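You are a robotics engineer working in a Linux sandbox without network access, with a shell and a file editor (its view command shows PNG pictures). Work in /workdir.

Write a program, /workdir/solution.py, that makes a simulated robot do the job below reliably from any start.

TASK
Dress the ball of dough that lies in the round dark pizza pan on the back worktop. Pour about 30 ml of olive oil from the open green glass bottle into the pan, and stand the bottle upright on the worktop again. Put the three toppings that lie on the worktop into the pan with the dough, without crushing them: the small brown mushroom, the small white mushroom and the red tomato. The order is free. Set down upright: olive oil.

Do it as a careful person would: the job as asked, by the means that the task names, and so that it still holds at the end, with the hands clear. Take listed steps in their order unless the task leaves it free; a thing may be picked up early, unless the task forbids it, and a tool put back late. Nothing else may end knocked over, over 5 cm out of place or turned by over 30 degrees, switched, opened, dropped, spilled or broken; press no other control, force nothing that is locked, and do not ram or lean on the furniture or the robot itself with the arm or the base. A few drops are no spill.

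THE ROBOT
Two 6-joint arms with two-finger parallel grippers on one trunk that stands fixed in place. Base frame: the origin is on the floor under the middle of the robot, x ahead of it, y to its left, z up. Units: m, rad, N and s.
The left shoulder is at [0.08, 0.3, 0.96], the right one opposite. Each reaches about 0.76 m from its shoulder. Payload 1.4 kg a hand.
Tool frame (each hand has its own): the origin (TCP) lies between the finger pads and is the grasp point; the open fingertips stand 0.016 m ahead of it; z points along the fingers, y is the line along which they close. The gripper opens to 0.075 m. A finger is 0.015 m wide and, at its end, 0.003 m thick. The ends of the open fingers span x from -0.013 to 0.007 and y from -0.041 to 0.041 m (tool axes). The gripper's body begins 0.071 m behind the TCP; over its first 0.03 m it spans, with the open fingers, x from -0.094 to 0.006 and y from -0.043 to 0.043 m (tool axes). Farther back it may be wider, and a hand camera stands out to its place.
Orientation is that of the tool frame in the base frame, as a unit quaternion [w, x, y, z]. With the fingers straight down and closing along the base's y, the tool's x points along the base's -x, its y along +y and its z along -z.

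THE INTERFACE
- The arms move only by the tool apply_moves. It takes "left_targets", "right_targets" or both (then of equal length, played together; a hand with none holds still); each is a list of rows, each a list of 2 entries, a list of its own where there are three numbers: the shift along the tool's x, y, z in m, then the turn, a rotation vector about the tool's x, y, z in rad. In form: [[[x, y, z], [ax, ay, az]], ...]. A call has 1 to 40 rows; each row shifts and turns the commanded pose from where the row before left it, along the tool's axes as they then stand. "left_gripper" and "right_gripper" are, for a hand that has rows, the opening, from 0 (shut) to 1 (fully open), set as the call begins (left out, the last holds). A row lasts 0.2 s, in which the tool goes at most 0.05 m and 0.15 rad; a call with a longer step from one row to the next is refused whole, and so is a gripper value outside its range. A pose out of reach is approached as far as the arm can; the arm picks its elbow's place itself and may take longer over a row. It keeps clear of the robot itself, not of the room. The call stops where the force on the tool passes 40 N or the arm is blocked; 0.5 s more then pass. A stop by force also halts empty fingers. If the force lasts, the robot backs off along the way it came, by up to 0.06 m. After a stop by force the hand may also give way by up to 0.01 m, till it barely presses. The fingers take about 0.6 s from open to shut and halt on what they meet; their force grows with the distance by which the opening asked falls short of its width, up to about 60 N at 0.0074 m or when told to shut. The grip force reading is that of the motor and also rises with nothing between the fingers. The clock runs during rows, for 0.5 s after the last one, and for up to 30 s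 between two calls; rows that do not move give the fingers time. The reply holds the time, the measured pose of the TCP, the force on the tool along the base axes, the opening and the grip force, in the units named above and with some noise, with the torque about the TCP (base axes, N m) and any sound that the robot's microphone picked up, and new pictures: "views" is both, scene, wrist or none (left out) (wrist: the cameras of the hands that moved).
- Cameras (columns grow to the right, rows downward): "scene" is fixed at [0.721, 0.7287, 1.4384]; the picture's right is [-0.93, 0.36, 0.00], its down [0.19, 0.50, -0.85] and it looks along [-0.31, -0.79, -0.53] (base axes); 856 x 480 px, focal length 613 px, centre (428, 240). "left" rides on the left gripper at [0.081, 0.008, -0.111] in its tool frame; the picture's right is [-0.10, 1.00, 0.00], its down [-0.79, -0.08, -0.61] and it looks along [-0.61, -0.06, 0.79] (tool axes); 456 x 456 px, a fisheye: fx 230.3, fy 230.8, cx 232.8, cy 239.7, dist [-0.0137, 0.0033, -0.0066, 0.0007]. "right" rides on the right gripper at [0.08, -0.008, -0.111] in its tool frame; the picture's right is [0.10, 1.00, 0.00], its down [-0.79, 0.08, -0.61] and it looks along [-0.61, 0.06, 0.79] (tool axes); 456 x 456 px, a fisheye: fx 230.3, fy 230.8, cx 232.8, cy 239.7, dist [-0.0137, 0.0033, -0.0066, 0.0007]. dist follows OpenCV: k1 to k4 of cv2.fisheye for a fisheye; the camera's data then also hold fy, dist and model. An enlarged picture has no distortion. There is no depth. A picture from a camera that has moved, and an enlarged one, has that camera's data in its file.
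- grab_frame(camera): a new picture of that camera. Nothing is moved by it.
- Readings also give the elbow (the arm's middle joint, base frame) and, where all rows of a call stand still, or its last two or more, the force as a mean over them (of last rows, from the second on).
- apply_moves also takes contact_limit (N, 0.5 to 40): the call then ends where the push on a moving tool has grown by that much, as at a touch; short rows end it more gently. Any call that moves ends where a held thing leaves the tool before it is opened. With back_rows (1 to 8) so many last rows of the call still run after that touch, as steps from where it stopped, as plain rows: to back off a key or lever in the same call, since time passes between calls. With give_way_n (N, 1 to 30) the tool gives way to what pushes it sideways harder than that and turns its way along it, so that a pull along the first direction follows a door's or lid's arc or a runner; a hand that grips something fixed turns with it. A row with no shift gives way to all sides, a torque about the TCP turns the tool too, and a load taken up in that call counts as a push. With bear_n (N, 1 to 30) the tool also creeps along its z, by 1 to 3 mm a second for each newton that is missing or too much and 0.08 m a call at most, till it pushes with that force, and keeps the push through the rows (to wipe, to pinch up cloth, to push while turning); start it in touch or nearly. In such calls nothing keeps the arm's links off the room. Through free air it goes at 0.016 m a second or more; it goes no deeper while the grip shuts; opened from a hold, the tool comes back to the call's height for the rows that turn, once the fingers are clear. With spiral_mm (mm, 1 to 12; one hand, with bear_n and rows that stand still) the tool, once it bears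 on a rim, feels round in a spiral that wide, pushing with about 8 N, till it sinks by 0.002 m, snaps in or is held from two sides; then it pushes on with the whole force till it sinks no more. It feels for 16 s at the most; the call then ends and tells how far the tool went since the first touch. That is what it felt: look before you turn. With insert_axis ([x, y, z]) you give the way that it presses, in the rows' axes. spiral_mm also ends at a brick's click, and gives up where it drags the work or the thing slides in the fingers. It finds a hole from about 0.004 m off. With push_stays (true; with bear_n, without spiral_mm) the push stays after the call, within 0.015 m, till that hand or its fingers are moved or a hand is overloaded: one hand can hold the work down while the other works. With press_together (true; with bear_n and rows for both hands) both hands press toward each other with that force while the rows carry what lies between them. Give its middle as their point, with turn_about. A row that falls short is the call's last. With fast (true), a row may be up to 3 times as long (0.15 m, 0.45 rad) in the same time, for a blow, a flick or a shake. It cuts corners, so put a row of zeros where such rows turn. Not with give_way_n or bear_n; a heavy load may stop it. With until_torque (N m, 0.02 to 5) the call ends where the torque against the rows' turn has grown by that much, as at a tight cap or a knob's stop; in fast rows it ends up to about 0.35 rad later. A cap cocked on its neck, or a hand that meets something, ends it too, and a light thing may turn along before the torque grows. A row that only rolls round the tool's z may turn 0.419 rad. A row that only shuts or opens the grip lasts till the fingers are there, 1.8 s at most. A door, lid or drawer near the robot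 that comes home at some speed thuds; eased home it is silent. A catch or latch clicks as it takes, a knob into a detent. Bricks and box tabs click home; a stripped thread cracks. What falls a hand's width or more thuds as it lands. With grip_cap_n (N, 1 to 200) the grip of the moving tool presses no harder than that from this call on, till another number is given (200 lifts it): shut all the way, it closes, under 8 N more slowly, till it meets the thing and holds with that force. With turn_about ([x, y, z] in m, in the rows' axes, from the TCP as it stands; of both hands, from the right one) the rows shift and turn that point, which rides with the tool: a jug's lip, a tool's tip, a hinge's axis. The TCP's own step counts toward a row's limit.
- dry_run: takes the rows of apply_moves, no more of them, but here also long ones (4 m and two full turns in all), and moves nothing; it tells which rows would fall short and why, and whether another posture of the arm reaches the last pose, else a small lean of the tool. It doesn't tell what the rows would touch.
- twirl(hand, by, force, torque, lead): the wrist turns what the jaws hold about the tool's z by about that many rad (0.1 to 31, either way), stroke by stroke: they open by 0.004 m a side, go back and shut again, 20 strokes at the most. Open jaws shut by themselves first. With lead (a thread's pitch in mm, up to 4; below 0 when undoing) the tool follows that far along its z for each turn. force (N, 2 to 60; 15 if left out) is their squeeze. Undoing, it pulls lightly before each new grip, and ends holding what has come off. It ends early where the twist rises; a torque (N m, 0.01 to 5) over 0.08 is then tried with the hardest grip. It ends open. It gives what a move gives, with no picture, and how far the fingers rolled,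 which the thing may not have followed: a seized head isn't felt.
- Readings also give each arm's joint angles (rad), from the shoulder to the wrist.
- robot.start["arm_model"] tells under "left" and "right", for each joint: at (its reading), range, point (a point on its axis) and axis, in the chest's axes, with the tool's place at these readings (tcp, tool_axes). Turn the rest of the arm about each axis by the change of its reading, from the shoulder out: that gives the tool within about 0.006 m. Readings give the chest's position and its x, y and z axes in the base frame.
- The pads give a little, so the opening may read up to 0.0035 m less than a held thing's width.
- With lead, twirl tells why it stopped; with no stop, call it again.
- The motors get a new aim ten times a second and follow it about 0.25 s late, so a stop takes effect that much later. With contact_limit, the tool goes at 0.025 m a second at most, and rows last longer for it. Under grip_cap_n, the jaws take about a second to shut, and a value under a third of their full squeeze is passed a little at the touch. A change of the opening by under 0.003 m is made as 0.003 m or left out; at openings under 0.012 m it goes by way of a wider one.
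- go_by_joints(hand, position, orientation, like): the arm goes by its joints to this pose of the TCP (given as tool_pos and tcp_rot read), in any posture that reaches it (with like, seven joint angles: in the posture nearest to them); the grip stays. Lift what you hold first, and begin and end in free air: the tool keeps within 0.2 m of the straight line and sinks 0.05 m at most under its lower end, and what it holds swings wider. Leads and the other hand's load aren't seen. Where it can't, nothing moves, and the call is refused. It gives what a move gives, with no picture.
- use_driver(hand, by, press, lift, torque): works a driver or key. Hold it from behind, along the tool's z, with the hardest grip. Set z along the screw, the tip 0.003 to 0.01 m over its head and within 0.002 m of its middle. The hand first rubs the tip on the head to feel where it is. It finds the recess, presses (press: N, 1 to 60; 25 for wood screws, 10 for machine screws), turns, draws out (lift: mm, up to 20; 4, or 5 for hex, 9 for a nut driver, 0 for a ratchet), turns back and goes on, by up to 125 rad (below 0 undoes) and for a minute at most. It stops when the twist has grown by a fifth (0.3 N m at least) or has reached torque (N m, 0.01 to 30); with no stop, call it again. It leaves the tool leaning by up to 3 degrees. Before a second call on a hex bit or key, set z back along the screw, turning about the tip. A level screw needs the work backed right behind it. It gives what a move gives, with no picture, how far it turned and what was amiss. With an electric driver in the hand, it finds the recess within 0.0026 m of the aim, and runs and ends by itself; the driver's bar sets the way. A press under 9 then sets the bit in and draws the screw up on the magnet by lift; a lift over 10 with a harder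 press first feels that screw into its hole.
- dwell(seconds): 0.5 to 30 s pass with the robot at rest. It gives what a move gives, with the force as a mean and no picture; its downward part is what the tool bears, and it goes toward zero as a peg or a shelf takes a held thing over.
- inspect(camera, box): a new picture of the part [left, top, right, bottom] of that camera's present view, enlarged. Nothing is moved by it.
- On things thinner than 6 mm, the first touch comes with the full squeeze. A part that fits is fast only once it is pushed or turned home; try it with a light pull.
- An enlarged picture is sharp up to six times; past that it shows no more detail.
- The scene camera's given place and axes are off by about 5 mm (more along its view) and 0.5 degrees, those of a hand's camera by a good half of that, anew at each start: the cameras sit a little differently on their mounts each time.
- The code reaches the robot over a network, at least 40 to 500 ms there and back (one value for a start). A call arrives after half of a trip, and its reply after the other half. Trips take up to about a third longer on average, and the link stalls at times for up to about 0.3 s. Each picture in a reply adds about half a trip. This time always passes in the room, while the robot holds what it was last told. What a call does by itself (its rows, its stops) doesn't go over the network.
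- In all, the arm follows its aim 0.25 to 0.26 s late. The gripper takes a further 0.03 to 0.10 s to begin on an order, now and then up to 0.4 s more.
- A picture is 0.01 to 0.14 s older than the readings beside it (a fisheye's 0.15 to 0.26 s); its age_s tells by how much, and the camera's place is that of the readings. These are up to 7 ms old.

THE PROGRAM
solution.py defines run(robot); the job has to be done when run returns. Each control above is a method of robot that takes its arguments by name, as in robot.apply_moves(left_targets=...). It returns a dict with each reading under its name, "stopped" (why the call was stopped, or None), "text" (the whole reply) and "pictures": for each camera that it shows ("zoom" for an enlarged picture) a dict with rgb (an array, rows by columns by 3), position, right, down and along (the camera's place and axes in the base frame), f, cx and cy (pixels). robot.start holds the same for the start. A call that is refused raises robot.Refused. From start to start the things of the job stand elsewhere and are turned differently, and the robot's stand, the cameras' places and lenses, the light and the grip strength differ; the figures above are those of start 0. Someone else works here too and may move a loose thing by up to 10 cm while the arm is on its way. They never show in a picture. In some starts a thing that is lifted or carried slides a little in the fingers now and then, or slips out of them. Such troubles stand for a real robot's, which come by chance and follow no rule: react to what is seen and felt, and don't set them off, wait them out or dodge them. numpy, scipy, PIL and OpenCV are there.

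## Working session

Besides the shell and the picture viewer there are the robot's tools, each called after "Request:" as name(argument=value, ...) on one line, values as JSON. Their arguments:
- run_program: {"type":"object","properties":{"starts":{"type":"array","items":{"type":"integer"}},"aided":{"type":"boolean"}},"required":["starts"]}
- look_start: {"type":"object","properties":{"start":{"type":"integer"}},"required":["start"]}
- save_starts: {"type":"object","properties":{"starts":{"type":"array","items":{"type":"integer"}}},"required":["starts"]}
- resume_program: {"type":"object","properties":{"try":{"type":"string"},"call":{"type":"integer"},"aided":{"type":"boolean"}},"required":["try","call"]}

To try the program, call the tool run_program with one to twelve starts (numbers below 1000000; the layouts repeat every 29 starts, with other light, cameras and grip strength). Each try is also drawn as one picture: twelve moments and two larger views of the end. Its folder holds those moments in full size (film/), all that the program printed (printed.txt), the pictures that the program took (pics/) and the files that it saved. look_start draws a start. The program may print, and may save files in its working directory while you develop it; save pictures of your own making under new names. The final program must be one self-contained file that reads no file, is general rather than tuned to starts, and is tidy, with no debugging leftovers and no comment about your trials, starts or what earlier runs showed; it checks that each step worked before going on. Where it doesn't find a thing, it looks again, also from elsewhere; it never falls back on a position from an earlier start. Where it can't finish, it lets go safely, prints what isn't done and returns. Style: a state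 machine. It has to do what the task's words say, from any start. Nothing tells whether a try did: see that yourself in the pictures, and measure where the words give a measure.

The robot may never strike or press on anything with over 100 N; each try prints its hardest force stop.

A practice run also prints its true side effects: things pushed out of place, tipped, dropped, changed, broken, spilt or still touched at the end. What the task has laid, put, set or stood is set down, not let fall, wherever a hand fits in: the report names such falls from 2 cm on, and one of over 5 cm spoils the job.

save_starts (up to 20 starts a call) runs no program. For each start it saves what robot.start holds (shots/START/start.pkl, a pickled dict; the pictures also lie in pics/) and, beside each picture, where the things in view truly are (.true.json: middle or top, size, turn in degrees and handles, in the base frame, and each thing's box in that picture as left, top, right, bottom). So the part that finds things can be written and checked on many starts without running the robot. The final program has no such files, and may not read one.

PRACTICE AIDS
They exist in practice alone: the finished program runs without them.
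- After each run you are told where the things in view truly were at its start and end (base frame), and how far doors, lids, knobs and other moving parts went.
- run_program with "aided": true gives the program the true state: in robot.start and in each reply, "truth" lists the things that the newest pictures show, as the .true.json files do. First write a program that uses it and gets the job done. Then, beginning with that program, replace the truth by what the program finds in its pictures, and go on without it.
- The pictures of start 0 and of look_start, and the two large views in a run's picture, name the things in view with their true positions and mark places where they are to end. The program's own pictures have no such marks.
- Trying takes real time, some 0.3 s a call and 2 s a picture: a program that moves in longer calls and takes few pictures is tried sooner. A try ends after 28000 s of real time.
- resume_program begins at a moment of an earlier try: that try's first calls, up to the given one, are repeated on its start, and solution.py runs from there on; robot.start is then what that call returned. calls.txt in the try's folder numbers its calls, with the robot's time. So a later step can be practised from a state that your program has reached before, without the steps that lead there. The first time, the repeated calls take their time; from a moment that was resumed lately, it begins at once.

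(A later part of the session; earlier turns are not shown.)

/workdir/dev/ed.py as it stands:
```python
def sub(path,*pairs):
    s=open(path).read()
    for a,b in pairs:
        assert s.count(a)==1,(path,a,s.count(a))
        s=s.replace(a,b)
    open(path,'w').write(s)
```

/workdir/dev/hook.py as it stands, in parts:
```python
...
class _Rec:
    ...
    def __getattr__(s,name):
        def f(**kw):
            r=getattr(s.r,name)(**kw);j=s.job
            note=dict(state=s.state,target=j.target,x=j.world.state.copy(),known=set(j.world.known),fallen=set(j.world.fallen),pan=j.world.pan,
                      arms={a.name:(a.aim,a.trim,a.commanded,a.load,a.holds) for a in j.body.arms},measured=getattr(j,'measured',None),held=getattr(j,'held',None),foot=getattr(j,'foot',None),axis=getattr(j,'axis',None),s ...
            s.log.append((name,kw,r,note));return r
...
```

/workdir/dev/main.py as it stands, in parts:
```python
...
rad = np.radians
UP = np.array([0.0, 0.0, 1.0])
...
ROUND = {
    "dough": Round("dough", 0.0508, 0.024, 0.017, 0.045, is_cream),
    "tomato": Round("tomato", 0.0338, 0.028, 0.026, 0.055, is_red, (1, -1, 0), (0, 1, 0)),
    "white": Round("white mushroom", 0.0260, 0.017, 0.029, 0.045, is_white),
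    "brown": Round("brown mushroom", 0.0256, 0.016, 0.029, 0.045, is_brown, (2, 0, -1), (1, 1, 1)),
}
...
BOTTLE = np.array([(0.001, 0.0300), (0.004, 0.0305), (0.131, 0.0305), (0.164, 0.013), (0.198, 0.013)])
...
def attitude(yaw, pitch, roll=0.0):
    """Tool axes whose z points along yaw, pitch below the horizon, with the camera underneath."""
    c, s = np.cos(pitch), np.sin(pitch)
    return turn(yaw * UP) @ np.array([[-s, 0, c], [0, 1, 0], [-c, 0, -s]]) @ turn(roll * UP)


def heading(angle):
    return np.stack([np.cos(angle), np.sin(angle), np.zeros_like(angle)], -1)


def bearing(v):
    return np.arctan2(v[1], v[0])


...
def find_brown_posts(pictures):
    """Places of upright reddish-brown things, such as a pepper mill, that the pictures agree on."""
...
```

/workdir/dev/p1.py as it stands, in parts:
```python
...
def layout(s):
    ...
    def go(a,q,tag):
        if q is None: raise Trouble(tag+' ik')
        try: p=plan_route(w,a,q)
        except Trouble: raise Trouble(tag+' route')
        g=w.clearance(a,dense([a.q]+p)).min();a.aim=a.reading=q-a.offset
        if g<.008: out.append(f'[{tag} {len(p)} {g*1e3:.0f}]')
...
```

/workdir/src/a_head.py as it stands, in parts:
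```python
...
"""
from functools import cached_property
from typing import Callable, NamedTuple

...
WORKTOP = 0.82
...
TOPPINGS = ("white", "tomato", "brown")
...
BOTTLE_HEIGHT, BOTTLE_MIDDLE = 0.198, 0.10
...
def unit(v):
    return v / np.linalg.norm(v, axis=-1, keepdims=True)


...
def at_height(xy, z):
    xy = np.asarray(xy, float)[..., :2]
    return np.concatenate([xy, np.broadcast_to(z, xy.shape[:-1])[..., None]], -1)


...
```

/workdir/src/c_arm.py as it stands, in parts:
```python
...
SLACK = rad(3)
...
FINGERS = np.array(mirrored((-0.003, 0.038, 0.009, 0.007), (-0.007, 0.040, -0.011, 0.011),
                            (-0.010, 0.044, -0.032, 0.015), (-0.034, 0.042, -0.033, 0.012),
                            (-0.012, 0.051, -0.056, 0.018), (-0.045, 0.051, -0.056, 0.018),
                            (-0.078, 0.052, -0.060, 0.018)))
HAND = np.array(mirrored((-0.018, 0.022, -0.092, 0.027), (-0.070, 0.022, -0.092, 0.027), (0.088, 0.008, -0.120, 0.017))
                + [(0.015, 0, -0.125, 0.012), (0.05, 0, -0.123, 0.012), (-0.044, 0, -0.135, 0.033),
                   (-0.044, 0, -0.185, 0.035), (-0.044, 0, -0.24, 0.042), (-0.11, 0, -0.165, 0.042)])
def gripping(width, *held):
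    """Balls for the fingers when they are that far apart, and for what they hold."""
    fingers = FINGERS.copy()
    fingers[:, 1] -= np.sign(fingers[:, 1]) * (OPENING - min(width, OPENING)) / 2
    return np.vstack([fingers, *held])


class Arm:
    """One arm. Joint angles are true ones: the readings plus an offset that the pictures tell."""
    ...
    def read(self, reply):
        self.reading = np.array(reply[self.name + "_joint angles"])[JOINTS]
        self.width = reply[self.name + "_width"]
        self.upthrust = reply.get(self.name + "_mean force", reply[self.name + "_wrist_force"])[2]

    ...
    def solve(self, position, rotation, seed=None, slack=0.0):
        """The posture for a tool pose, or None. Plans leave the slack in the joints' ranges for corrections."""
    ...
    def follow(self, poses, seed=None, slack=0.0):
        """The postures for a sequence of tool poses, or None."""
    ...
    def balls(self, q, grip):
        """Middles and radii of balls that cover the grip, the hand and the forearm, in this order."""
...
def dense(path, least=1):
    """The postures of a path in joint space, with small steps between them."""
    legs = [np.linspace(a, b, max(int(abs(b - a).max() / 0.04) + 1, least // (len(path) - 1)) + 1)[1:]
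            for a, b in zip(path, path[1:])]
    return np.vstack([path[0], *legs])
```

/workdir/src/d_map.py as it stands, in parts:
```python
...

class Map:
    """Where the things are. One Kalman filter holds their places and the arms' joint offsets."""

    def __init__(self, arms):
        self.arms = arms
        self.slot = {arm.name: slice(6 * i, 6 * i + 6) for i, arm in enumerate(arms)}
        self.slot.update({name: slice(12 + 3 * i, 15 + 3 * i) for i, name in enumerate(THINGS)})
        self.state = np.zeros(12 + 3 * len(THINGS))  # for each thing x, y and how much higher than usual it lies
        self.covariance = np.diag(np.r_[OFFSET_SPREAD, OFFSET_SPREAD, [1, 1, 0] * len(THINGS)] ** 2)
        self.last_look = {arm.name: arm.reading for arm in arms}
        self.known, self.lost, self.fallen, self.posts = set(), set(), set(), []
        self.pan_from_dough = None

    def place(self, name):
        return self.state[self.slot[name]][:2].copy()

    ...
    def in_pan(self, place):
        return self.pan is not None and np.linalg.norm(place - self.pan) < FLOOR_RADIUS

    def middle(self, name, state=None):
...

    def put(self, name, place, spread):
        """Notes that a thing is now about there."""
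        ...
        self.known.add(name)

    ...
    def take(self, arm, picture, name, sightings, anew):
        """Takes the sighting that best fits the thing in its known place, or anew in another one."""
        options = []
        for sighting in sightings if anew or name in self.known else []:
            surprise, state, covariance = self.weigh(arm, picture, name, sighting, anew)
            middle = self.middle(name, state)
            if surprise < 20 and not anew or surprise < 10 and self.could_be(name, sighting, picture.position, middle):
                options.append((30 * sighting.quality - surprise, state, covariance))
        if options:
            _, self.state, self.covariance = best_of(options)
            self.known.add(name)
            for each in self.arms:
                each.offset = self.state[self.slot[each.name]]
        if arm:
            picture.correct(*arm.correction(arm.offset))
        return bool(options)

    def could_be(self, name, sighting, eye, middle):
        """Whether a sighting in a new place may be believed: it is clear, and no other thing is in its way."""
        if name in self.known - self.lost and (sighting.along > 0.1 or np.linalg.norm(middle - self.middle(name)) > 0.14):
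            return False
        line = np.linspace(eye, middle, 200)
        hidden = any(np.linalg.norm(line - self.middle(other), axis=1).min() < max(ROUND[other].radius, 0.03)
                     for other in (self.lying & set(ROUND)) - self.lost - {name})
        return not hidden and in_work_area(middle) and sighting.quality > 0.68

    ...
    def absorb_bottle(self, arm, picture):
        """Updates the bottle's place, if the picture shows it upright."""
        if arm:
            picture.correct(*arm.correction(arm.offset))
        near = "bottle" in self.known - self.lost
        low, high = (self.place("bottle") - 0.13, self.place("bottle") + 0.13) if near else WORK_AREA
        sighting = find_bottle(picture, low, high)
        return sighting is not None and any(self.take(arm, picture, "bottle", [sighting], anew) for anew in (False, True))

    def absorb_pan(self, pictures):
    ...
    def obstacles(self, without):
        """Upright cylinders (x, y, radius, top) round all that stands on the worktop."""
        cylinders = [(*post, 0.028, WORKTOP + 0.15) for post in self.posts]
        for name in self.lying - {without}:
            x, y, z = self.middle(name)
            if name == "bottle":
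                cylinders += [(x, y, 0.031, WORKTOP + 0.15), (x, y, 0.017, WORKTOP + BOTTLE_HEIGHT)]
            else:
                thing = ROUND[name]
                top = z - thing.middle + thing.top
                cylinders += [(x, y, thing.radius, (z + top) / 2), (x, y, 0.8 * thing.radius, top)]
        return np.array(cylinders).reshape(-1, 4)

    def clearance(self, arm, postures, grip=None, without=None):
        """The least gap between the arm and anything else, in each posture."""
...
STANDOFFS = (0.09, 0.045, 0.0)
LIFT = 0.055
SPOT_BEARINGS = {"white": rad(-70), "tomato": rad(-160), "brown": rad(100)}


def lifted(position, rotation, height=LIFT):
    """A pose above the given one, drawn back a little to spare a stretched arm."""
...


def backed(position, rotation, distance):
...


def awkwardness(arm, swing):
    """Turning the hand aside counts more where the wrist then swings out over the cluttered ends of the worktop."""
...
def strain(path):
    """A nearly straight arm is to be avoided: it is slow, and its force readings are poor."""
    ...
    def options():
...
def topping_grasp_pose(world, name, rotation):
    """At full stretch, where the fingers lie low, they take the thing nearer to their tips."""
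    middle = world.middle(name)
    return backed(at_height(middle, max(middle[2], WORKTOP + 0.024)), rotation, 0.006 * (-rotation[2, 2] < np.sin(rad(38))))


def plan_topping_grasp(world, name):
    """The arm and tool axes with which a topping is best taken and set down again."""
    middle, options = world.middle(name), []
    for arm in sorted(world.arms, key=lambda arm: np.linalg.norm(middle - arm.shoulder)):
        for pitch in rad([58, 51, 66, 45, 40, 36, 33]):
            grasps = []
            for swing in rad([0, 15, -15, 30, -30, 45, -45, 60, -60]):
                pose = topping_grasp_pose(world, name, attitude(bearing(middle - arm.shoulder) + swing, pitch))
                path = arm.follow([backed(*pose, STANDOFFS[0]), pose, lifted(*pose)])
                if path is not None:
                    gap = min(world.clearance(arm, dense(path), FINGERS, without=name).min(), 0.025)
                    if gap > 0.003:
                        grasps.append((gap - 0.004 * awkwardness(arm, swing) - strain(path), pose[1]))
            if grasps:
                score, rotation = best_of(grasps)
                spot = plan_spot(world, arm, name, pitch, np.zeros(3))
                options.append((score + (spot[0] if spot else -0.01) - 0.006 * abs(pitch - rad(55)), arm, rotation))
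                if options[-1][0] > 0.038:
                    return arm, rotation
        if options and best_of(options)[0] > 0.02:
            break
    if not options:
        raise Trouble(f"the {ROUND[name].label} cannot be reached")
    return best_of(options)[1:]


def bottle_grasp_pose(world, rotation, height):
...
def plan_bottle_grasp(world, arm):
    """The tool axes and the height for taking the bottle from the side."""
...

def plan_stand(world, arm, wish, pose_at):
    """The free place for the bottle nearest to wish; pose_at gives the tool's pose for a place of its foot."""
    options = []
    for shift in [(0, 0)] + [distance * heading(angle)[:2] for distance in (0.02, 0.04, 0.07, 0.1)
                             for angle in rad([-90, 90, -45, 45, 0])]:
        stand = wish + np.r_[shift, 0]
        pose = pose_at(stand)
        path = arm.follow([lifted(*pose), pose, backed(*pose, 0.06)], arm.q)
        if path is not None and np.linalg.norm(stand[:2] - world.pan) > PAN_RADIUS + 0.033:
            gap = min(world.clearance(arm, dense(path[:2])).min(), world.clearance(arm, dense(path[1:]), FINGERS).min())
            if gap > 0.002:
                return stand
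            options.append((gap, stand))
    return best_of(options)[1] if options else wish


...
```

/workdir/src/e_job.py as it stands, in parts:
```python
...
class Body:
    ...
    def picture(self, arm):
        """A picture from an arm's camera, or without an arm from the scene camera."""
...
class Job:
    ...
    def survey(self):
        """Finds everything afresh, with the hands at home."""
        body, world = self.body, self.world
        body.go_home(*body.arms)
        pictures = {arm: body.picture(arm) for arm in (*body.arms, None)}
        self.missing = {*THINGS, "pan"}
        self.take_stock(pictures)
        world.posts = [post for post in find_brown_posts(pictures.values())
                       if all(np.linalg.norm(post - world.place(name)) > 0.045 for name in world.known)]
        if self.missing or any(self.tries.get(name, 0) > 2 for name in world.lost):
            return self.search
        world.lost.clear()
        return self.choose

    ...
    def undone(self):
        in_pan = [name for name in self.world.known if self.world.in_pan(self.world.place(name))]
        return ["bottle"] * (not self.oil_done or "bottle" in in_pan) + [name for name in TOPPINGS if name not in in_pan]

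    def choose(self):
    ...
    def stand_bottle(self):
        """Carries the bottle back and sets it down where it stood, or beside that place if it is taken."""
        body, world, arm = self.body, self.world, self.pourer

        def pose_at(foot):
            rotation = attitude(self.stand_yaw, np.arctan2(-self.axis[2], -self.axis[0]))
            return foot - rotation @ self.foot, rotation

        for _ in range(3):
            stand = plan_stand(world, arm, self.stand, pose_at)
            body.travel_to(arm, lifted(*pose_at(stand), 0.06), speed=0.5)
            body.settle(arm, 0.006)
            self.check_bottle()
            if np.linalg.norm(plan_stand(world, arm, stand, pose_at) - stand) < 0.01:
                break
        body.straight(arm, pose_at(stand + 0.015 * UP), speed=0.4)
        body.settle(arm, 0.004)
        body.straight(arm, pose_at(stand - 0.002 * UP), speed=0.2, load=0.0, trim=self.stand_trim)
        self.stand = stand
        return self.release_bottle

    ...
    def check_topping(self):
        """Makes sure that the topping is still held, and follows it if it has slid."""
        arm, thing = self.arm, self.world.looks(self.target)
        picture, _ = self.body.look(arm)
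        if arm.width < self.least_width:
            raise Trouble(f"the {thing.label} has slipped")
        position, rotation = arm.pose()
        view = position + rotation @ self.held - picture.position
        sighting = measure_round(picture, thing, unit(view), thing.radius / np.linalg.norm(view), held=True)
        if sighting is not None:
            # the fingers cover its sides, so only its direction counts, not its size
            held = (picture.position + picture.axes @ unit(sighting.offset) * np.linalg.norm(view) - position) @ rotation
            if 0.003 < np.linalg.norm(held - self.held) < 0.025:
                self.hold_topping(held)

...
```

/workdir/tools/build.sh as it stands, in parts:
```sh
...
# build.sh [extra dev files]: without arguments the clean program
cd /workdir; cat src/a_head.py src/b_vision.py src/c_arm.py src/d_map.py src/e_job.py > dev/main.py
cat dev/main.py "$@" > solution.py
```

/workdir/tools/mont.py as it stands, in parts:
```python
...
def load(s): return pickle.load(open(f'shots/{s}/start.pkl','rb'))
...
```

```bash
cd /workdir && cat dev/p1.py; time python dev/p1.py 2>&1 | cut -c1-260
```

```text
import sys;sys.path.insert(0,'dev')
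from main import *
import pickle,json,glob,time
np.set_printoptions(precision=3,suppress=True,linewidth=200)
def layout(s):
    T={}
    for f in glob.glob(f'shots/{s}/pics/*.true.json'):
        for t in json.load(open(f))['things']:
            n=t['name']
            if n=='mushroom': n='brown' if t['centre'][1]>0 else 'white'
            n={'dough ball':'dough','olive oil bottle':'bottle','pizza pan':'pan'}.get(n,n)
            if 'centre' in t:T[n]=np.array(t['centre'])[:2]
    return T
def sim(s,T,rng,verbose=True):
    st=pickle.load(open(f'shots/{s}/start.pkl','rb'));arms=Arm('left',st),Arm('right',st);w=Map(arms);L,R=arms
    for a in arms: a.offset=rng.normal(size=6)*rad([.7,1,1,3,2,2.5]);a.aim=a.reading=a.home_reading
    for n in(*ROUND,'bottle'): w.put(n,T[n],.01)
    w.pan_from_dough=np.zeros(2);w.posts=[T['pan0']+[.103,.241],T['pan0']+[.187,.39]];out=[]
    def go(a,q,tag):
        if q is None: raise Trouble(tag+' ik')
        try: p=plan_route(w,a,q)
        except Trouble: raise Trouble(tag+' route')
        g=w.clearance(a,dense([a.q]+p)).min();a.aim=a.reading=q-a.offset
        if g<.008: out.append(f'[{tag} {len(p)} {g*1e3:.0f}]')
    try:
        spot=plan_pour_spot(w,L)
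        views = [(rad(yaw), rad(e), d) for e in (48,42) for d in (0.36, 0.32) for yaw in (68,56,80,44)]
        go(R,plan_view(w,R,at_height(spot,PAN_FLOOR),views),'watch');out.append('W%.0f/%.0f'%(np.degrees(np.arcsin(-R.pose()[1][2,2])),np.degrees(bearing(R.pose()[1][:,2]))))
        rot,h=plan_bottle_grasp(w,L);pose=bottle_grasp_pose(w,rot,h)
        out.append(f'B h{h} sw{np.degrees(bearing(rot[:,2])-bearing(pose[0]-L.shoulder)):.0f}')
        go(L,L.solve(*backed(*pose,.09)),'preB')
        foot=(at_height(T['bottle'],WORKTOP)-pose[0])@rot;axis=UP@rot
        hs=np.array([0.018, 0.05, 0.08, 0.11, 0.135, 0.165, 0.187]);L.holds='bottle';L.grip=gripping(.06,np.c_[foot+hs[:,None]*axis,np.interp(hs,*BOTTLE.T)+.002])
        ql=L.solve(*lifted(*pose,.07));L.aim=ql-L.offset
        tilts=plan_pour(w,L,spot,foot,axis);out.append('P%.0f j6 %.0f p%.0f e%.0f'%(w.clearance(L,tilts).min()*1e3,np.degrees(tilts[-1][5]),np.degrees(np.arcsin(-L.pose(tilts[-1])[1][2,2])),np.degrees(min(q[2] for q in tilts))))
        go(L,tilts[0],'carry');st_=plan_stand(w,L,at_height(T['bottle'],WORKTOP),lambda f:(f-rot@foot,rot));out.append('S%.0f'%(np.linalg.norm(st_[:2]-T['bottle'])*1e3));go(L,L.solve(*lifted(*pose,.06)),'back');L.holds=None;L.grip=FINGERS
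        L.aim=L.solve(*backed(*pose,.09))-L.offset
        go(L,L.home,'homeL');go(R,R.home,'homeR')
        for n in TOPPINGS:
            a,rot=plan_topping_grasp(w,n);m=topping_grasp_pose(w,n,rot)[0];pitch=np.arcsin(-rot[2,2]);o=arms[a is L]
            go(o,o.home,'clear')
            path=a.follow([backed(m,rot,.09),(m,rot),lifted(m,rot)]);g=w.clearance(a,dense(path),FINGERS,without=n).min()
            go(a,path[0],'pre'+n);a.aim=path[2]-a.offset;a.holds=n;a.grip=gripping(2*ROUND[n].radius,np.r_[0,0,0,ROUND[n].radius])
            spots=[(plan_spot(w,a,n,pitch+c,np.zeros(3)),c) for c in rad([0,-7,7,-14,14])]
            sp=best_of([(x[0]-.04*abs(c),x[1],c) for x,c in spots if x])
            if sp is None: raise Trouble('no spot '+n)
            go(a,a.solve(*lifted(*sp[1])),'to'+n);a.holds=None;a.grip=FINGERS;w.put(n,sp[1][0],.01)
            a.aim=(lambda q:q if q is not None else a.solve(*backed(*sp[1],.05)))(a.solve(*backed(*sp[1],.08)))-a.offset
            out.append(f"| {n[0]}{a.name[0].upper()} p{np.degrees(pitch):.0f}{np.degrees(sp[2]):+.0f} sw{np.degrees(bearing(rot[:,2])-bearing(m-a.shoulder)):.0f} g{g*1e3:.0f} e{np.degrees(path[1][2]):.0f} @{np.degrees(bearing(sp[1][0][:2]-w.pan)):.0f} s{sp[0]*1e3:.0f}")
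        for a in arms: go(a,a.home,'end')
    except Trouble as e:
        out.append('FAIL '+str(e));print(s,' '.join(out));return False
    if verbose: print(s,' '.join(out))
    return True
if __name__=='__main__':
  for s in range(29):
    T=layout(s);T['pan0']=T['pan'];t=time.time();sim(s,T,np.random.default_rng(s))
  print(time.time()-t)
0 W53/44 B h0.11 sw-0 P13 j6 -99 p5 e38 S0 | wR p51+0 sw0 g42 e125 @-120 s17 | tR p51+0 sw0 g39 e71 @180 s18 | bL p51+0 sw0 g33 e123 @120 s18
1 W53/56 B h0.095 sw-0 P14 j6 -97 p5 e91 S0 | wR p58+0 sw0 g41 e97 @-120 s17 | tR p51+0 sw-0 g39 e56 @180 s18 | bL p58+0 sw0 g41 e136 @120 s18
2 W53/44 B h0.11 sw0 P13 j6 -99 p5 e38 S0 | wR p51+0 sw0 g42 e120 @-120 s17 | tR p51+0 sw0 g39 e83 @180 s18 | bL p51+0 sw0 g42 e116 @120 s18
3 W53/56 B h0.095 sw-0 P15 j6 -97 p5 e77 S0 | wR p58+0 sw0 g41 e112 @-120 s17 | tR p58+0 sw0 g38 e68 @180 s18 | bL p58+0 sw30 g33 e106 @120 s18
4 W53/56 B h0.095 sw0 P16 j6 -97 p5 e100 S0 | wR p58+0 sw-0 g41 e111 @-120 s17 | tR p58+0 sw0 g38 e75 @180 s16 | bL p58+0 sw0 g32 e129 @120 s18
5 W53/56 B h0.11 sw-0 P16 j6 -94 p14 e46 S0 | wR p58+0 sw0 g41 e119 @-135 s17 | tR p40+0 sw-0 g19 e31 @165 s16 | bL p51+0 sw0 g42 e109 @105 s17
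6 W53/56 B h0.095 sw-0 P16 j6 -95 p14 e63 S0 | wR p58+0 sw-0 g41 e111 @-135 s17 | tR p58+0 sw-0 g38 e73 @165 s16 | bL p45+0 sw0 g34 e135 @105 s17
7 W53/56 B h0.095 sw24 P14 j6 -97 p5 e91 S0 | wR p58+0 sw-0 g41 e138 @-120 s17 | tR p58+0 sw0 g38 e100 @180 s18 | bL p58+0 sw0 g36 e118 @120 s18
8 W53/44 B h0.095 sw12 P16 j6 -97 p5 e58 S0 | wR p51+0 sw0 g42 e120 @-120 s17 | tR p51+0 sw0 g39 e55 @180 s18 | bL p51+0 sw0 g42 e110 @120 s18
9 W53/56 B h0.095 sw24 P16 j6 -95 p14 e79 S0 | wR p58+0 sw0 g41 e124 @-120 s17 | tR p58+0 sw-0 g38 e96 @180 s18 | bL p58+0 sw-0 g41 e132 @120 s18
10 W53/56 B h0.095 sw-35 P16 j6 -95 p14 e102 S0 | wR p58+0 sw0 g41 e144 @-120 s17 | tR p51+0 sw0 g39 e71 @180 s16 | bL p58+0 sw0 g41 e134 @120 s18
11 W53/44 B h0.102 sw-0 P13 j6 -99 p5 e50 S0 | wR p51+0 sw0 g42 e97 @-120 s17 | tR p40+0 sw0 g19 e40 @180 s18 | bL p51+0 sw-0 g42 e122 @120 s18
12 W53/56 B h0.095 sw0 P15 j6 -97 p5 e77 S0 | wR p58+0 sw0 g41 e103 @-120 s17 | tR p58+0 sw0 g38 e56 @180 s18 | bL p51+0 sw45 g27 e69 @120 s18
13 W53/56 B h0.095 sw12 P17 j6 -97 p5 e87 S0 | wR p58+0 sw0 g41 e91 @-135 s17 | tR p51+0 sw0 g39 e57 @165 s15 | bL p58+0 sw0 g41 e123 @105 s17
14 W53/56 B h0.095 sw-0 P16 j6 -97 p5 e100 S0 | wR p58+0 sw-0 g41 e135 @-120 s17 | tR p51+0 sw-0 g39 e65 @180 s16 | bL p58+0 sw0 g41 e115 @120 s18
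15 W53/56 B h0.11 sw0 P12 j6 -99 p5 e102 S0 | wR p58+0 sw0 g41 e125 @-120 s17 | tR p51+0 sw0 g39 e65 @180 s16 | bL p45+0 sw-60 g25 e124 @120 s17
16 W53/56 B h0.11 sw0 P13 j6 -99 p5 e90 S0 | wR p58+0 sw0 g41 e130 @-120 s17 | tR p58+0 sw0 g38 e92 @180 s16 | bL p58+0 sw15 g27 e131 @120 s18
17 W53/56 B h0.11 sw-0 P16 j6 -94 p14 e67 S0 | wR p58+0 sw0 g41 e127 @-120 s17 | tR p58+0 sw0 g38 e78 @180 s18 | bL p58+0 sw0 g41 e133 @120 s18
18 W53/56 B h0.095 sw-36 P14 j6 -97 p5 e91 S0 | wR p58+0 sw-0 g41 e122 @-120 s17 | tR p58+0 sw0 g38 e73 @180 s18 | bL p58+0 sw0 g32 e105 @120 s18
19 W53/56 B h0.11 sw0 P16 j6 -94 p14 e80 S0 | wR p58+0 sw-0 g41 e128 @-120 s17 | tR p58+0 sw0 g38 e63 @180 s18 | bL p58+0 sw-0 g41 e132 @120 s18
20 W53/56 B h0.095 sw24 P16 j6 -97 p5 e87 S0 | wR p58+0 sw-0 g41 e124 @-135 s17 | tR p51+0 sw0 g39 e64 @165 s15 | bL p58+0 sw0 g34 e112 @105 s17
21 W53/56 B h0.102 sw-0 P16 j6 -94 p14 e86 S0 | wR p58+0 sw0 g41 e132 @-120 s17 | tR p58+0 sw0 g38 e73 @180 s18 | bL p45+0 sw-60 g29 e112 @120 s17 [end 7 1]
22 W53/56 B h0.102 sw-0 P16 j6 -94 p14 e97 S0 | wR p58+0 sw0 g41 e135 @-120 s17 | tR p58+0 sw0 g38 e85 @180 s16 | bL p45+0 sw45 g27 e130 @120 s18
23 W53/56 B h0.11 sw0 P16 j6 -94 p14 e92 S0 | wR p58+0 sw-0 g41 e124 @-120 s17 | tR p58+0 sw0 g38 e82 @180 s16 | bL p58+0 sw0 g38 e132 @120 s18
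24 W53/56 B h0.095 sw24 P16 j6 -95 p14 e79 S0 | wR p58+0 sw0 g41 e129 @-120 s17 | tR p58+0 sw0 g28 e58 @180 s18 | bL p58+0 sw0 g41 e124 @120 s18
25 W53/56 B h0.095 sw0 P15 j6 -97 p5 e77 S0 | wR p58+0 sw0 g41 e112 @-120 s17 | tR p33+7 sw0 g4 e39 @180 s13 | bL p51+0 sw60 g26 e92 @120 s18
26 W53/56 B h0.095 sw23 P13 j6 -97 p5 e91 S20 | wR p58+0 sw0 g41 e147 @-120 s17 | tR p58+0 sw0 g38 e107 @180 s18 FAIL the brown mushroom cannot be reached
27 W53/56 B h0.095 sw0 P14 j6 -97 p5 e91 S0 | wR p58+0 sw0 g41 e120 @-120 s17 | tR p45+0 sw0 g32 e65 @180 s17 | bL p45+0 sw-60 g28 e106 @120 s18
28 W53/56 B h0.11 sw0 P16 j6 -94 p14 e92 S0 | wR p58+0 sw0 g41 e133 @-120 s17 | tR p58+0 sw0 g38 e65 @180 s16 | bL p58+0 sw0 g41 e137 @120 s18
2.5782854557037354
real	1m23.668s
user	1m23.557s
sys	0m0.245s
```

```bash
cd /workdir && cat > /tmp/t26.py <<'EOF'
import sys;sys.path.insert(0,'dev')
from p1 import *
for s in range(29):
    T=layout(s);print(s,'pan',T['pan'],'bottle',T['bottle'],'brown',T['brown'],'d=%.3f'%np.linalg.norm(T['bottle']-T['brown']),'bear %.0f'%np.degrees(bearing(T['bottle']-T['brown'])), 'mill d %.3f'%np.linalg.norm(T['pan']+[.103,.241]-T['brown']))
s=26;T=layout(s)
st=pickle.load(open(f'shots/{s}/start.pkl','rb'));arms=Arm('left',st),Arm('right',st);w=Map(arms);L,R=arms
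for a in arms:a.aim=a.reading=a.home_reading
for n in(*ROUND,'bottle'): w.put(n,T[n],.01)
w.pan_from_dough=np.zeros(2);w.posts=[T['pan']+[.103,.241],T['pan']+[.187,.39]]
m=w.middle('brown')
for arm in arms:
  for pitch in [74,66,58,51,45,40,36]:
    o=[]
    for swing in [-90,-75,-60,-45,-30,-15,0,15,30,45,60,75,90]:
        pose=topping_grasp_pose(w,'brown',attitude(bearing(m-arm.shoulder)+rad(swing),rad(pitch)))
        path=arm.follow([backed(*pose,.09),pose,lifted(*pose)])
        o.append('   -' if path is None else '%4.0f'%(1e3*w.clearance(arm,dense(path),FINGERS,without='brown').min()))
    print(arm.name,pitch,''.join(o))
EOF
python /tmp/t26.py; ls runs | grep -E "start(26|55|84|113)$"
```

```text
0 pan [0.67 0.  ] bottle [0.586 0.326] brown [0.478 0.275] d=0.119 bear 25 mill d 0.297
1 pan [0.57 0.  ] bottle [0.515 0.298] brown [0.377 0.205] d=0.166 bear 34 mill d 0.298
2 pan [0.67 0.  ] bottle [0.641 0.248] brown [0.504 0.272] d=0.139 bear -10 mill d 0.271
3 pan [0.62 0.  ] bottle [0.568 0.371] brown [0.492 0.262] d=0.133 bear 55 mill d 0.232
4 pan [0.57 0.05] bottle [0.494 0.416] brown [0.423 0.292] d=0.143 bear 60 mill d 0.250
5 pan [ 0.62 -0.05] bottle [0.633 0.208] brown [0.522 0.222] d=0.112 bear -7 mill d 0.203
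6 pan [ 0.62 -0.05] bottle [0.54  0.258] brown [0.436 0.178] d=0.131 bear 38 mill d 0.287
7 pan [0.57 0.  ] bottle [0.575 0.337] brown [0.462 0.342] d=0.113 bear -3 mill d 0.234
8 pan [0.67 0.  ] bottle [0.65  0.222] brown [0.525 0.286] d=0.140 bear -27 mill d 0.252
9 pan [ 0.57 -0.05] bottle [0.556 0.193] brown [0.404 0.243] d=0.160 bear -18 mill d 0.274
10 pan [0.52 0.  ] bottle [0.578 0.312] brown [0.395 0.236] d=0.198 bear 23 mill d 0.228
11 pan [0.67 0.  ] bottle [0.628 0.352] brown [0.483 0.28 ] d=0.162 bear 26 mill d 0.293
12 pan [0.62 0.  ] bottle [0.551 0.36 ] brown [0.6  0.23] d=0.139 bear 111 mill d 0.123
13 pan [0.62 0.05] bottle [0.598 0.311] brown [0.444 0.354] d=0.160 bear -16 mill d 0.286
14 pan [0.57 0.05] bottle [0.59  0.286] brown [0.468 0.379] d=0.153 bear -37 mill d 0.223
15 pan [0.52 0.05] bottle [0.4   0.281] brown [0.396 0.394] d=0.113 bear -88 mill d 0.249
16 pan [0.57 0.05] bottle [0.498 0.332] brown [0.407 0.3  ] d=0.096 bear 19 mill d 0.266
17 pan [ 0.57 -0.05] bottle [0.54  0.228] brown [0.397 0.222] d=0.143 bear 2 mill d 0.278
18 pan [0.57 0.  ] bottle [0.652 0.316] brown [0.507 0.233] d=0.167 bear 30 mill d 0.166
19 pan [0.57 0.  ] bottle [0.539 0.25 ] brown [0.4  0.22] d=0.142 bear 12 mill d 0.274
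20 pan [0.62 0.05] bottle [0.598 0.347] brown [0.483 0.356] d=0.115 bear -4 mill d 0.249
21 pan [0.57 0.  ] bottle [0.464 0.22 ] brown [0.458 0.325] d=0.105 bear -87 mill d 0.231
22 pan [0.52 0.  ] bottle [0.462 0.342] brown [0.421 0.248] d=0.103 bear 66 mill d 0.202
23 pan [0.52 0.  ] bottle [0.532 0.287] brown [0.403 0.246] d=0.135 bear 18 mill d 0.220
24 pan [ 0.57 -0.05] bottle [0.572 0.175] brown [0.437 0.228] d=0.145 bear -21 mill d 0.239
25 pan [0.62 0.  ] bottle [0.546 0.355] brown [0.514 0.265] d=0.096 bear 70 mill d 0.210
26 pan [ 0.52 -0.05] bottle [0.399 0.255] brown [0.495 0.222] d=0.102 bear 161 mill d 0.132
27 pan [0.57 0.  ] bottle [0.501 0.226] brown [0.48  0.314] d=0.090 bear -77 mill d 0.206
28 pan [0.52 0.  ] bottle [0.528 0.327] brown [0.387 0.268] d=0.153 bear 23 mill d 0.238
left 74    1  -1   3   7 -11 -31 -29  -7   9   2  -1   1   1
left 66    -  -5 -10  -7  -6 -31 -27  -3  -8 -10  -3   1   -
left 58    -  -5 -18 -20 -24 -30 -26 -22 -19 -17  -4   2   -
left 51    -  -7 -18 -31 -28 -33 -38 -28 -29 -15  -5   2   -
left 45    -  -7 -18 -37 -37 -41 -37 -33 -34 -16  -5   1   -
left 40    -  -7 -18 -37 -40 -43 -42 -40 -33 -15  -5  -1   -
left 36    -  -7 -19 -37 -40 -48 -49 -42 -33 -18  -5  -8   -
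right 74    -   -   -   -   -   -   -   -   -   -   -   -   -
right 66    -   -   -   -   -   -   -   -   -   -   -   -   -
right 58    -   -   -   -   -   -   -   -   -   -   -   -   -
right 51    -   -   -   -   -   -   -   -   -   -   -   -   -
right 45    -   -   -   -   -   -   -   -   -   -   -   -   -
right 40    -   -   -   -   -   -  -5   -   -   -   -   -   -
right 36    -   -   -   -   - -20  -5  -8   -   -   -   -   -
011_start26
012_start26
```

```bash
cd /workdir && cat >> /tmp/t26.py <<'EOF'
arm=L
for pitch in [88,82,74,66,58]:
  o=[]
  for swing in [-60,-45,-30,15,30,45,60,75]:
    pose=topping_grasp_pose(w,'brown',attitude(bearing(m-arm.shoulder)+rad(swing),rad(pitch)))
    path=arm.follow([backed(*pose,.09),pose,lifted(*pose)])
    if path is None: o.append('      -      ');continue
    mid,rr=arm.balls(dense(path),FINGERS);C=w.obstacles('brown')
    be=np.linalg.norm(mid[...,None,:2]-C[:,:2],axis=-1)-C[:,2];ab=mid[...,2:]-C[:,3]
    g=np.hypot(np.maximum(be,0),np.maximum(ab,0))+np.minimum(np.maximum(be,ab),0)-rr[:,None]
    k=np.unravel_index(g.argmin(),g.shape);o.append('%4.0f b%2d o%d k%2d|'%(1e3*g.min(),k[1],k[2],k[0]))
  print(pitch,''.join(o))
print(C);print(np.vstack([FINGERS,HAND]))
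L=pickle.load(open('runs/012_start26/log.pkl','rb'))
for n,kw,r,note in L[1:]:
    if 'left_gripper' in kw and kw['left_gripper']==0 and note['target']=='brown':
        arm.read(r);arm.offset=note['x'][:6];p,R_=arm.pose();print(p,np.degrees(np.arcsin(-R_[2,2])),np.degrees(bearing(R_[:,2])-bearing(p-arm.shoulder)),note['x'][24:26],note['posts'])
EOF
python /tmp/t26.py | tail -n +44
```

```text
88       -            -            -            -            -            -            -         5 b 8 o4 k14|
82   10 b12 o0 k 5|  -0 b12 o0 k10| -18 b19 o4 k 8| -13 b18 o4 k 8|  -0 b13 o0 k10|   3 b13 o0 k 6|   7 b 8 o4 k 2|   2 b 8 o4 k14|
74    3 b 9 o4 k 2|   7 b12 o0 k 9| -11 b19 o4 k 7|  -7 b18 o4 k 7|   9 b13 o0 k 7|   2 b 8 o4 k 1|  -1 b 8 o4 k 2|   1 b 8 o4 k13|
66  -10 b 9 o4 k 2|  -7 b 9 o4 k 1|  -6 b21 o4 k 7|  -3 b14 o5 k 0|  -8 b 8 o4 k 1| -10 b 8 o4 k 1|  -3 b 8 o4 k 2|   1 b 8 o4 k 9|
58  -18 b 9 o4 k 1| -20 b 9 o4 k 2| -24 b15 o5 k 0| -22 b14 o5 k 0| -19 b 8 o4 k 1| -17 b 8 o4 k 1|  -4 b 8 o4 k13|   2 b 8 o4 k 9|
[[ 0.623  0.191  0.028  0.97 ]
 [ 0.707  0.34   0.028  0.97 ]
 [ 0.52  -0.05   0.051  0.855]
 [ 0.52  -0.05   0.041  0.869]
 [ 0.399  0.255  0.031  0.97 ]
 [ 0.399  0.255  0.017  1.018]
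 [ 0.335 -0.269  0.026  0.857]
 [ 0.335 -0.269  0.021  0.865]
 [ 0.505 -0.342  0.034  0.861]
 [ 0.505 -0.342  0.027  0.875]]
[[-0.003  0.038  0.009  0.007]
 [-0.003 -0.038  0.009  0.007]
 [-0.007  0.04  -0.011  0.011]
 [-0.007 -0.04  -0.011  0.011]
 [-0.01   0.044 -0.032  0.015]
 [-0.01  -0.044 -0.032  0.015]
 [-0.034  0.042 -0.033  0.012]
 [-0.034 -0.042 -0.033  0.012]
 [-0.012  0.051 -0.056  0.018]
 [-0.012 -0.051 -0.056  0.018]
 [-0.045  0.051 -0.056  0.018]
 [-0.045 -0.051 -0.056  0.018]
 [-0.078  0.052 -0.06   0.018]
 [-0.078 -0.052 -0.06   0.018]
 [-0.018  0.022 -0.092  0.027]
 [-0.018 -0.022 -0.092  0.027]
 [-0.07   0.022 -0.092  0.027]
 [-0.07  -0.022 -0.092  0.027]
 [ 0.088  0.008 -0.12   0.017]
 [ 0.088 -0.008 -0.12   0.017]
 [ 0.015  0.    -0.125  0.012]
 [ 0.05   0.    -0.123  0.012]
 [-0.044  0.    -0.135  0.033]
 [-0.044  0.    -0.185  0.035]
 [-0.044  0.    -0.24   0.042]
 [-0.11   0.    -0.165  0.042]]Traceback (most recent call last):
  File "/tmp/t26.py", line 35, in <module>
    arm.read(r);arm.offset=note['x'][:6];p,R_=arm.pose();print(p,np.degrees(np.arcsin(-R_[2,2])),np.degrees(bearing(R_[:,2])-bearing(p-arm.shoulder)),note['x'][24:26],note['posts'])
                                                                                                                                                                       ~~~~^^^^^^^^^
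KeyError: 'posts'
```

```bash
cd /workdir && cat > /tmp/e3.py <<'EOF'
import sys;sys.path.insert(0,'dev')
from ed import sub
sub('src/a_head.py',('from functools import cached_property\n','from copy import copy\nfrom functools import cached_property\n'))
sub('src/d_map.py',
('''class Map:
''','''def bottle_cylinders(x, y):
    return [(x, y, 0.031, WORKTOP + 0.15), (x, y, 0.017, WORKTOP + BOTTLE_HEIGHT)]


class Map:
'''),
('''        self.known, self.lost, self.fallen, self.posts = set(), set(), set(), []
''','''        self.known, self.lost, self.fallen = set(), set(), set()
        self.clutter = []  # cylinders round what is no part of the job
'''),
('''        cylinders = [(*post, 0.028, WORKTOP + 0.15) for post in self.posts]
''','''        cylinders = list(self.clutter)
'''),
('''[(x, y, 0.031, WORKTOP + 0.15), (x, y, 0.017, WORKTOP + BOTTLE_HEIGHT)]
            else''','''bottle_cylinders(x, y)
            else'''),
('''        if name in self.known - self.lost and (sighting.along > 0.1 or np.linalg.norm(middle - self.middle(name)) > 0.14):
            return False
''','''        if name in self.known - self.lost:
            if sighting.along > 0.1 or np.linalg.norm(middle - self.middle(name)) > 0.14:
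                return False
'''),
('''        return sighting is not None and any(self.take(arm, picture, "bottle", [sighting], anew) for anew in (False, True))
''','''        return bool(sighting) and any(self.take(arm, picture, "bottle", [sighting], anew) for anew in (False, True))
'''),
('''LIFT = 0.055
''','''LIFT = 0.055
PITCHES = rad([58, 51, 66, 45, 40, 36, 33, 74, 82])
'''),
('''    middle = world.middle(name)
    return backed(at_height(middle, max(middle[2], WORKTOP + 0.024)), rotation, 0.006 * (-rotation[2, 2] < np.sin(rad(38))))

''','''    middle, low = world.middle(name), -rotation[2, 2] < np.sin(rad(38))
    return backed(at_height(middle, max(middle[2], WORKTOP + 0.024)), rotation, 0.006 * low)


def topping_grasps(world, arm, name, pitch):
    """The scores and tool axes of the free ways to a topping at that pitch."""
    for swing in rad([0, 15, -15, 30, -30, 45, -45, 60, -60]):
        pose = topping_grasp_pose(world, name, attitude(bearing(world.middle(name) - arm.shoulder) + swing, pitch))
        path = arm.follow([backed(*pose, STANDOFFS[0]), pose, lifted(*pose)])
        if path is not None:
            gap = min(world.clearance(arm, dense(path), FINGERS, without=name).min(), 0.025)
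            if gap > 0.002:
                yield gap - 0.004 * awkwardness(arm, swing) - strain(path), pose[1]

'''),
('''    middle, options = world.middle(name), []
    for arm in sorted(world.arms, key=lambda arm: np.linalg.norm(middle - arm.shoulder)):
        for pitch in rad([58, 51, 66, 45, 40, 36, 33]):
            grasps = []
            for swing in rad([0, 15, -15, 30, -30, 45, -45, 60, -60]):
                pose = topping_grasp_pose(world, name, attitude(bearing(middle - arm.shoulder) + swing, pitch))
                path = arm.follow([backed(*pose, STANDOFFS[0]), pose, lifted(*pose)])
                if path is not None:
                    gap = min(world.clearance(arm, dense(path), FINGERS, without=name).min(), 0.025)
                    if gap > 0.003:
                        grasps.append((gap - 0.004 * awkwardness(arm, swing) - strain(path), pose[1]))
            if grasps:
''','''    options = []
    for arm in sorted(world.arms, key=lambda arm: np.linalg.norm(world.middle(name) - arm.shoulder)):
        for pitch in PITCHES:
            grasps = list(topping_grasps(world, arm, name, pitch))
            if grasps:
'''),
('''def plan_stand(world, arm, wish, pose_at):
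    """The free place for the bottle nearest to wish; pose_at gives the tool's pose for a place of its foot."""
''','''def bars_way(world, arm, stand):
    """Whether the bottle, set down there, would leave no roomy way to a topping near it."""
    later = copy(world)
    later.clutter = world.clutter + bottle_cylinders(*stand[:2])
    near = [name for name in world.known.intersection(TOPPINGS)
            if np.linalg.norm(world.place(name) - stand[:2]) < 0.15 and not world.in_pan(world.place(name))]
    return any(all(score < 0.012 for pitch in PITCHES[:4] for score, _ in topping_grasps(later, arm, name, pitch))
               for name in near)


def plan_stand(world, arm, wish, pose_at):
    """The handy place for the bottle nearest to wish; pose_at gives the tool's pose for a place of its foot."""
'''),
('''            if gap > 0.002:
                return stand
            options.append((gap, stand))
''','''            if gap > 0.002 and not bars_way(world, arm, stand):
                return stand
            options.append((min(gap, 0.002), stand))
'''))
sub('src/e_job.py',
('''        world.posts = [post for post in find_brown_posts(pictures.values())
                       if all(''','''        world.clutter = [(*post, 0.028, WORKTOP + 0.15) for post in find_brown_posts(pictures.values())
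                         if all('''),
('''        return ["bottle"] * (not self.oil_done or "bottle" in in_pan) + [name for name in TOPPINGS if name not in in_pan]
''','''        toppings = [name for name in TOPPINGS if name not in in_pan]
        return toppings if self.oil_done and "bottle" not in in_pan else ["bottle", *toppings]
'''),
('''            held = (picture.position + picture.axes @ unit(sighting.offset) * np.linalg.norm(view) - position) @ rotation
''','''            middle = picture.position + picture.axes @ unit(sighting.offset) * np.linalg.norm(view)
            held = (middle - position) @ rotation
'''),
('''        """Carries the bottle back and sets it down where it stood, or beside that place if it is taken."""''',
 '''        """Carries the bottle back and sets it down where it stood, or beside that place if it is in the way."""'''))
sub('dev/hook.py',('posts=list(j.world.posts)','posts=list(j.world.clutter)'))
sub('dev/p1.py',("w.posts=[T['pan0']+[.103,.241],T['pan0']+[.187,.39]]","w.clutter=[(*p,.028,WORKTOP+.15) for p in(T['pan0']+[.103,.241],T['pan0']+[.187,.39])]"),
("go(L,L.solve(*lifted(*pose,.06)),'back');L.holds=None;L.grip=FINGERS","pose=(st_-rot@foot,rot);go(L,L.solve(*lifted(*pose,.06)),'back');L.holds=None;L.grip=FINGERS;w.put('bottle',st_,.01)"),
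("L.aim=L.solve(*backed(*pose,.09))-L.offset","L.aim=(lambda q:q if q is not None else L.solve(*backed(*pose,.06)))(L.solve(*backed(*pose,.09)))-L.offset"),
("for s in range(29):","for s in (list(map(int,sys.argv[1:])) or range(29)):"))
EOF
python /tmp/e3.py && tools/build.sh dev/hook.py && awk 'length>120{print FILENAME": "FNR": "length}' src/*.py; time python dev/p1.py 2>&1 | cut -c1-260 | grep -v "S0 .*g[34][0-9] e[0-9]* @[0-9]* s[0-9]*$"
```

```text
12 W53/56 B h0.095 sw0 P15 j6 -97 p5 e77 S0 | wR p58+0 sw0 g41 e103 @-120 s17 | tR p58+0 sw0 g38 e56 @180 s18 | bL p51+0 sw45 g27 e69 @120 s18
16 W53/56 B h0.11 sw0 P13 j6 -99 p5 e90 S0 | wR p58+0 sw0 g41 e130 @-120 s17 | tR p58+0 sw0 g38 e92 @180 s16 | bL p58+0 sw15 g27 e131 @120 s18
21 W53/56 B h0.102 sw-0 P16 j6 -94 p14 e86 S0 | wR p58+0 sw0 g41 e132 @-120 s17 | tR p58+0 sw0 g38 e73 @180 s18 | bL p45+0 sw-60 g29 e112 @120 s17 [end 7 1]
22 W53/56 B h0.102 sw-0 P16 j6 -94 p14 e97 S0 | wR p58+0 sw0 g41 e135 @-120 s17 | tR p58+0 sw0 g38 e85 @180 s16 | bL p45+0 sw45 g27 e130 @120 s18
25 W53/56 B h0.095 sw0 P15 j6 -97 p5 e77 S0 | wR p58+0 sw0 g41 e112 @-120 s17 | tR p33+7 sw0 g4 e39 @180 s13 | bL p51+0 sw60 g26 e92 @120 s18
26 W53/56 B h0.095 sw23 P13 j6 -97 p5 e91 S20 | wR p58+0 sw0 g41 e147 @-120 s17 | tR p58+0 sw0 g38 e107 @180 s18 | bL p74+0 sw-30 g9 e84 @120 s18
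27 W53/56 B h0.095 sw0 P14 j6 -97 p5 e91 S0 | wR p58+0 sw0 g41 e120 @-120 s17 | tR p45+0 sw0 g32 e65 @180 s17 | bL p45+0 sw-60 g28 e106 @120 s18
2.7993810176849365
real	1m34.452s
user	1m33.982s
sys	0m0.280s
```

```bash
cd /workdir && cat > /tmp/t26.py <<'EOF'
import sys;sys.path.insert(0,'dev')
from p1 import *
s=26;T=layout(s)
st=pickle.load(open(f'shots/{s}/start.pkl','rb'));arms=Arm('left',st),Arm('right',st);w=Map(arms);L,R=arms
for a in arms:a.aim=a.reading=a.home_reading
for n in(*ROUND,'bottle'): w.put(n,T[n],.01)
w.pan_from_dough=np.zeros(2);w.clutter=[(*p,.028,WORKTOP+.15) for p in(T['pan']+[.103,.241],T['pan']+[.187,.39])]
rot,h=plan_bottle_grasp(w,L);pose=bottle_grasp_pose(w,rot,h);foot=(at_height(T['bottle'],WORKTOP)-pose[0])@rot;axis=UP@rot
hs=np.array([0.018, 0.05, 0.08, 0.11, 0.135, 0.165, 0.187]);L.holds='bottle';L.grip=gripping(.06,np.c_[foot+hs[:,None]*axis,np.interp(hs,*BOTTLE.T)+.002])
L.aim=L.solve(*lifted(*pose,.07));print(np.degrees(L.aim),np.degrees(L.limits))
for d in(0,.02,.04,.07,.1):
  for a in([-90,90,-45,45,0,135] if d else [0]):
    stand=at_height(T['bottle']+d*heading(rad(a))[:2],WORKTOP);pose=stand-rot@foot,rot
    path=L.follow([lifted(*pose),pose,backed(*pose,.06)],L.q)
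    later=copy(w);later.clutter=w.clutter+bottle_cylinders(*stand[:2])
    acc=[max([x[0] for x in topping_grasps(later,L,'brown',p)],default=0)*1e3 for p in PITCHES[[0,1,2,3,7,8]]]
    print(d,a,None if path is None else (round(1e3*w.clearance(L,dense(path[:2])).min()),round(1e3*w.clearance(L,dense(path[1:]),FINGERS).min()),np.degrees(path[2]).round()),np.round(acc))
EOF
python /tmp/t26.py
```

```text
[  7.568 -29.134 142.542   3.589  90.     -0.001] [[-143.  -55.   22.  -83.    7. -113.]
 [ 168.  113.  158.   83.  173.  113.]]
0 0 (10, 69, array([  8., -38., 156.,  -1.,  90.,  -0.])) [0. 0. 0. 0. 7. 3.]
0.02 -90 (10, 69, array([ 14., -37., 156.,  -2.,  96.,   3.])) [0. 0. 0. 0. 4. 5.]
0.02 90 (10, 69, array([  1., -38., 156.,  -1.,  84.,  -3.])) [ 3.  4.  3.  4. 10.  8.]
0.02 -45 (10, 69, array([ 11., -32., 154.,  -5.,  93.,   2.])) [0. 0. 0. 0. 0. 0.]
0.02 45 (10, 69, array([  3., -34., 154.,  -4.,  86.,  -2.])) [0. 0. 0. 0. 6. 4.]
0.02 0 (10, 69, array([  7., -31., 154.,  -5.,  89.,  -0.])) [ 0.  0.  0.  0.  0. -5.]
0.02 135 (10, 69, array([  3., -43., 158.,   3.,  86.,  -2.])) [11. 10. 12. 11. 14. 13.]
0.04 -90 (10, 69, array([ 20., -35., 155.,  -3., 101.,   6.])) [ 0.  0.  0.  0.  3. 13.]
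0.04 90 (10, 69, array([ -6., -38., 156.,  -0.,  78.,  -6.])) [17. 17. 16. 16. 20. 13.]
0.04 -45 (10, 68, array([ 14., -27., 152.,  -7.,  96.,   3.])) [0. 0. 0. 0. 0. 0.]
0.04 45 (10, 67, array([ -2., -29., 152.,  -6.,  82.,  -4.])) [ 0.  0.  0.  0.  6. 10.]
0.04 0 (7, 61, array([  6., -25., 151.,  -8.,  89.,  -1.])) [0. 0. 0. 0. 0. 0.]
0.04 135 None [20. 21. 18. 20. 14. 13.]
0.07 -90 (10, 69, array([ 29., -30., 153.,  -4., 109.,  10.])) [-7. -8. -6. -8.  6. 15.]
0.07 90 (10, 69, array([-16., -36., 155.,   0.,  69., -11.])) [23. 23. 25. 23. 25. 19.]
0.07 -45 (-9, 57, array([ 18., -20., 147., -10., 100.,   5.])) [0. 0. 0. 0. 0. 0.]
0.07 45 (10, 65, array([ -7., -22., 149.,  -9.,  77.,  -7.])) [ 0.  0.  0.  0.  4. 12.]
0.07 0 (-16, 56, array([  5., -17., 146., -12.,  88.,  -1.])) [0. 0. 0. 0. 0. 0.]
0.07 135 None [24. 23. 24. 23. 20. 19.]
0.1 -90 (10, 69, array([ 36., -25., 150.,  -4., 115.,  14.])) [10.  9.  9.  9. 19. 19.]
0.1 90 (10, 69, array([-25., -32., 153.,   1.,  61., -16.])) [25. 24. 25. 24. 25. 19.]
0.1 -45 (-13, 56, array([ 21., -12., 142., -12., 102.,   6.])) [0. 0. 0. 0. 0. 0.]
0.1 45 (10, 69, array([-12., -16., 145., -11.,  73.,  -9.])) [ 5.  5.  4.  8.  9. 15.]
0.1 0 (-25, 57, array([  5.,  -9., 140., -14.,  87.,  -1.])) [0. 0. 0. 0. 0. 0.]
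0.1 135 None [24. 24. 25. 24. 25. 19.]
```

```bash
cd /workdir && cat > /tmp/e4.py <<'EOF'
import sys;sys.path.insert(0,'dev')
from ed import sub
sub('src/d_map.py',("        path = arm.follow([lifted(*pose), pose, backed(*pose, 0.06)], arm.q)\n","        path = arm.follow([lifted(*pose), pose, backed(*pose, 0.06)], arm.q, SLACK)\n"))
EOF
python /tmp/e4.py && tools/build.sh dev/hook.py && python dev/p1.py 26 15 21 27; cat dev/p2.py
```

```text
26 W53/56 B h0.095 sw23 P13 j6 -97 p5 e91 S0 | wR p58+0 sw0 g41 e147 @-120 s17 | tR p58+0 sw0 g38 e107 @180 s18 | bL p74+0 sw30 g9 e84 @120 s18
15 W53/56 B h0.11 sw0 P12 j6 -99 p5 e102 S0 | wR p58+0 sw0 g41 e125 @-120 s17 | tR p51+0 sw0 g39 e65 @180 s16 | bL p82+0 sw30 g30 e104 @120 s16
21 W53/56 B h0.102 sw-0 P16 j6 -94 p14 e86 S0 | wR p58+0 sw0 g41 e132 @-120 s17 | tR p58+0 sw0 g38 e73 @180 s18 | bL p45+0 sw-60 g29 e112 @120 s17 [end 7 1]
27 W53/56 B h0.095 sw0 P14 j6 -97 p5 e91 S0 | wR p58+0 sw0 g41 e120 @-120 s17 | tR p45+0 sw0 g32 e65 @180 s17 | bL p45+0 sw-60 g28 e106 @120 s18
3.8285739421844482
from p1 import *
R={'bottle':.031,'white':.026,'brown':.026,'tomato':.034}
ok=0;N=0
for k in range(int(sys.argv[1])):
    rng=np.random.default_rng(1000+k);s=k%29;T=layout(s);T['pan0']=T['pan'];n=list(R)[rng.integers(4)]
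    for _ in range(100):
        p=T[n]+rng.uniform(.04,.1)*heading(rng.uniform(0,6.3))[:2]
        others=[(T[m],R[m]) for m in R if m!=n]+[(T['pan'],.164),(T['pan']+[.103,.241],.028),(T['pan']+[.187,.39],.03),(T['pan']+[.03,.4],.015)]
        if p[0]>T['pan'][0]-.21+R[n] and p[1]<T['pan'][1]+.46 and all(np.linalg.norm(p-c)>r+R[n]+.02 for c,r in others): break
    old=T[n];T[n]=p;N+=1
    import io,contextlib
    b=io.StringIO()
    with contextlib.redirect_stdout(b): r=sim(s,T,rng,False)
    ok+=r
    if not r: print(s,n,old,'->',p,'pan',T['pan'],'bottle',T['bottle'],'brown',T['brown'],b.getvalue()[b.getvalue().index('FAIL'):].strip())
print(ok,N)
```

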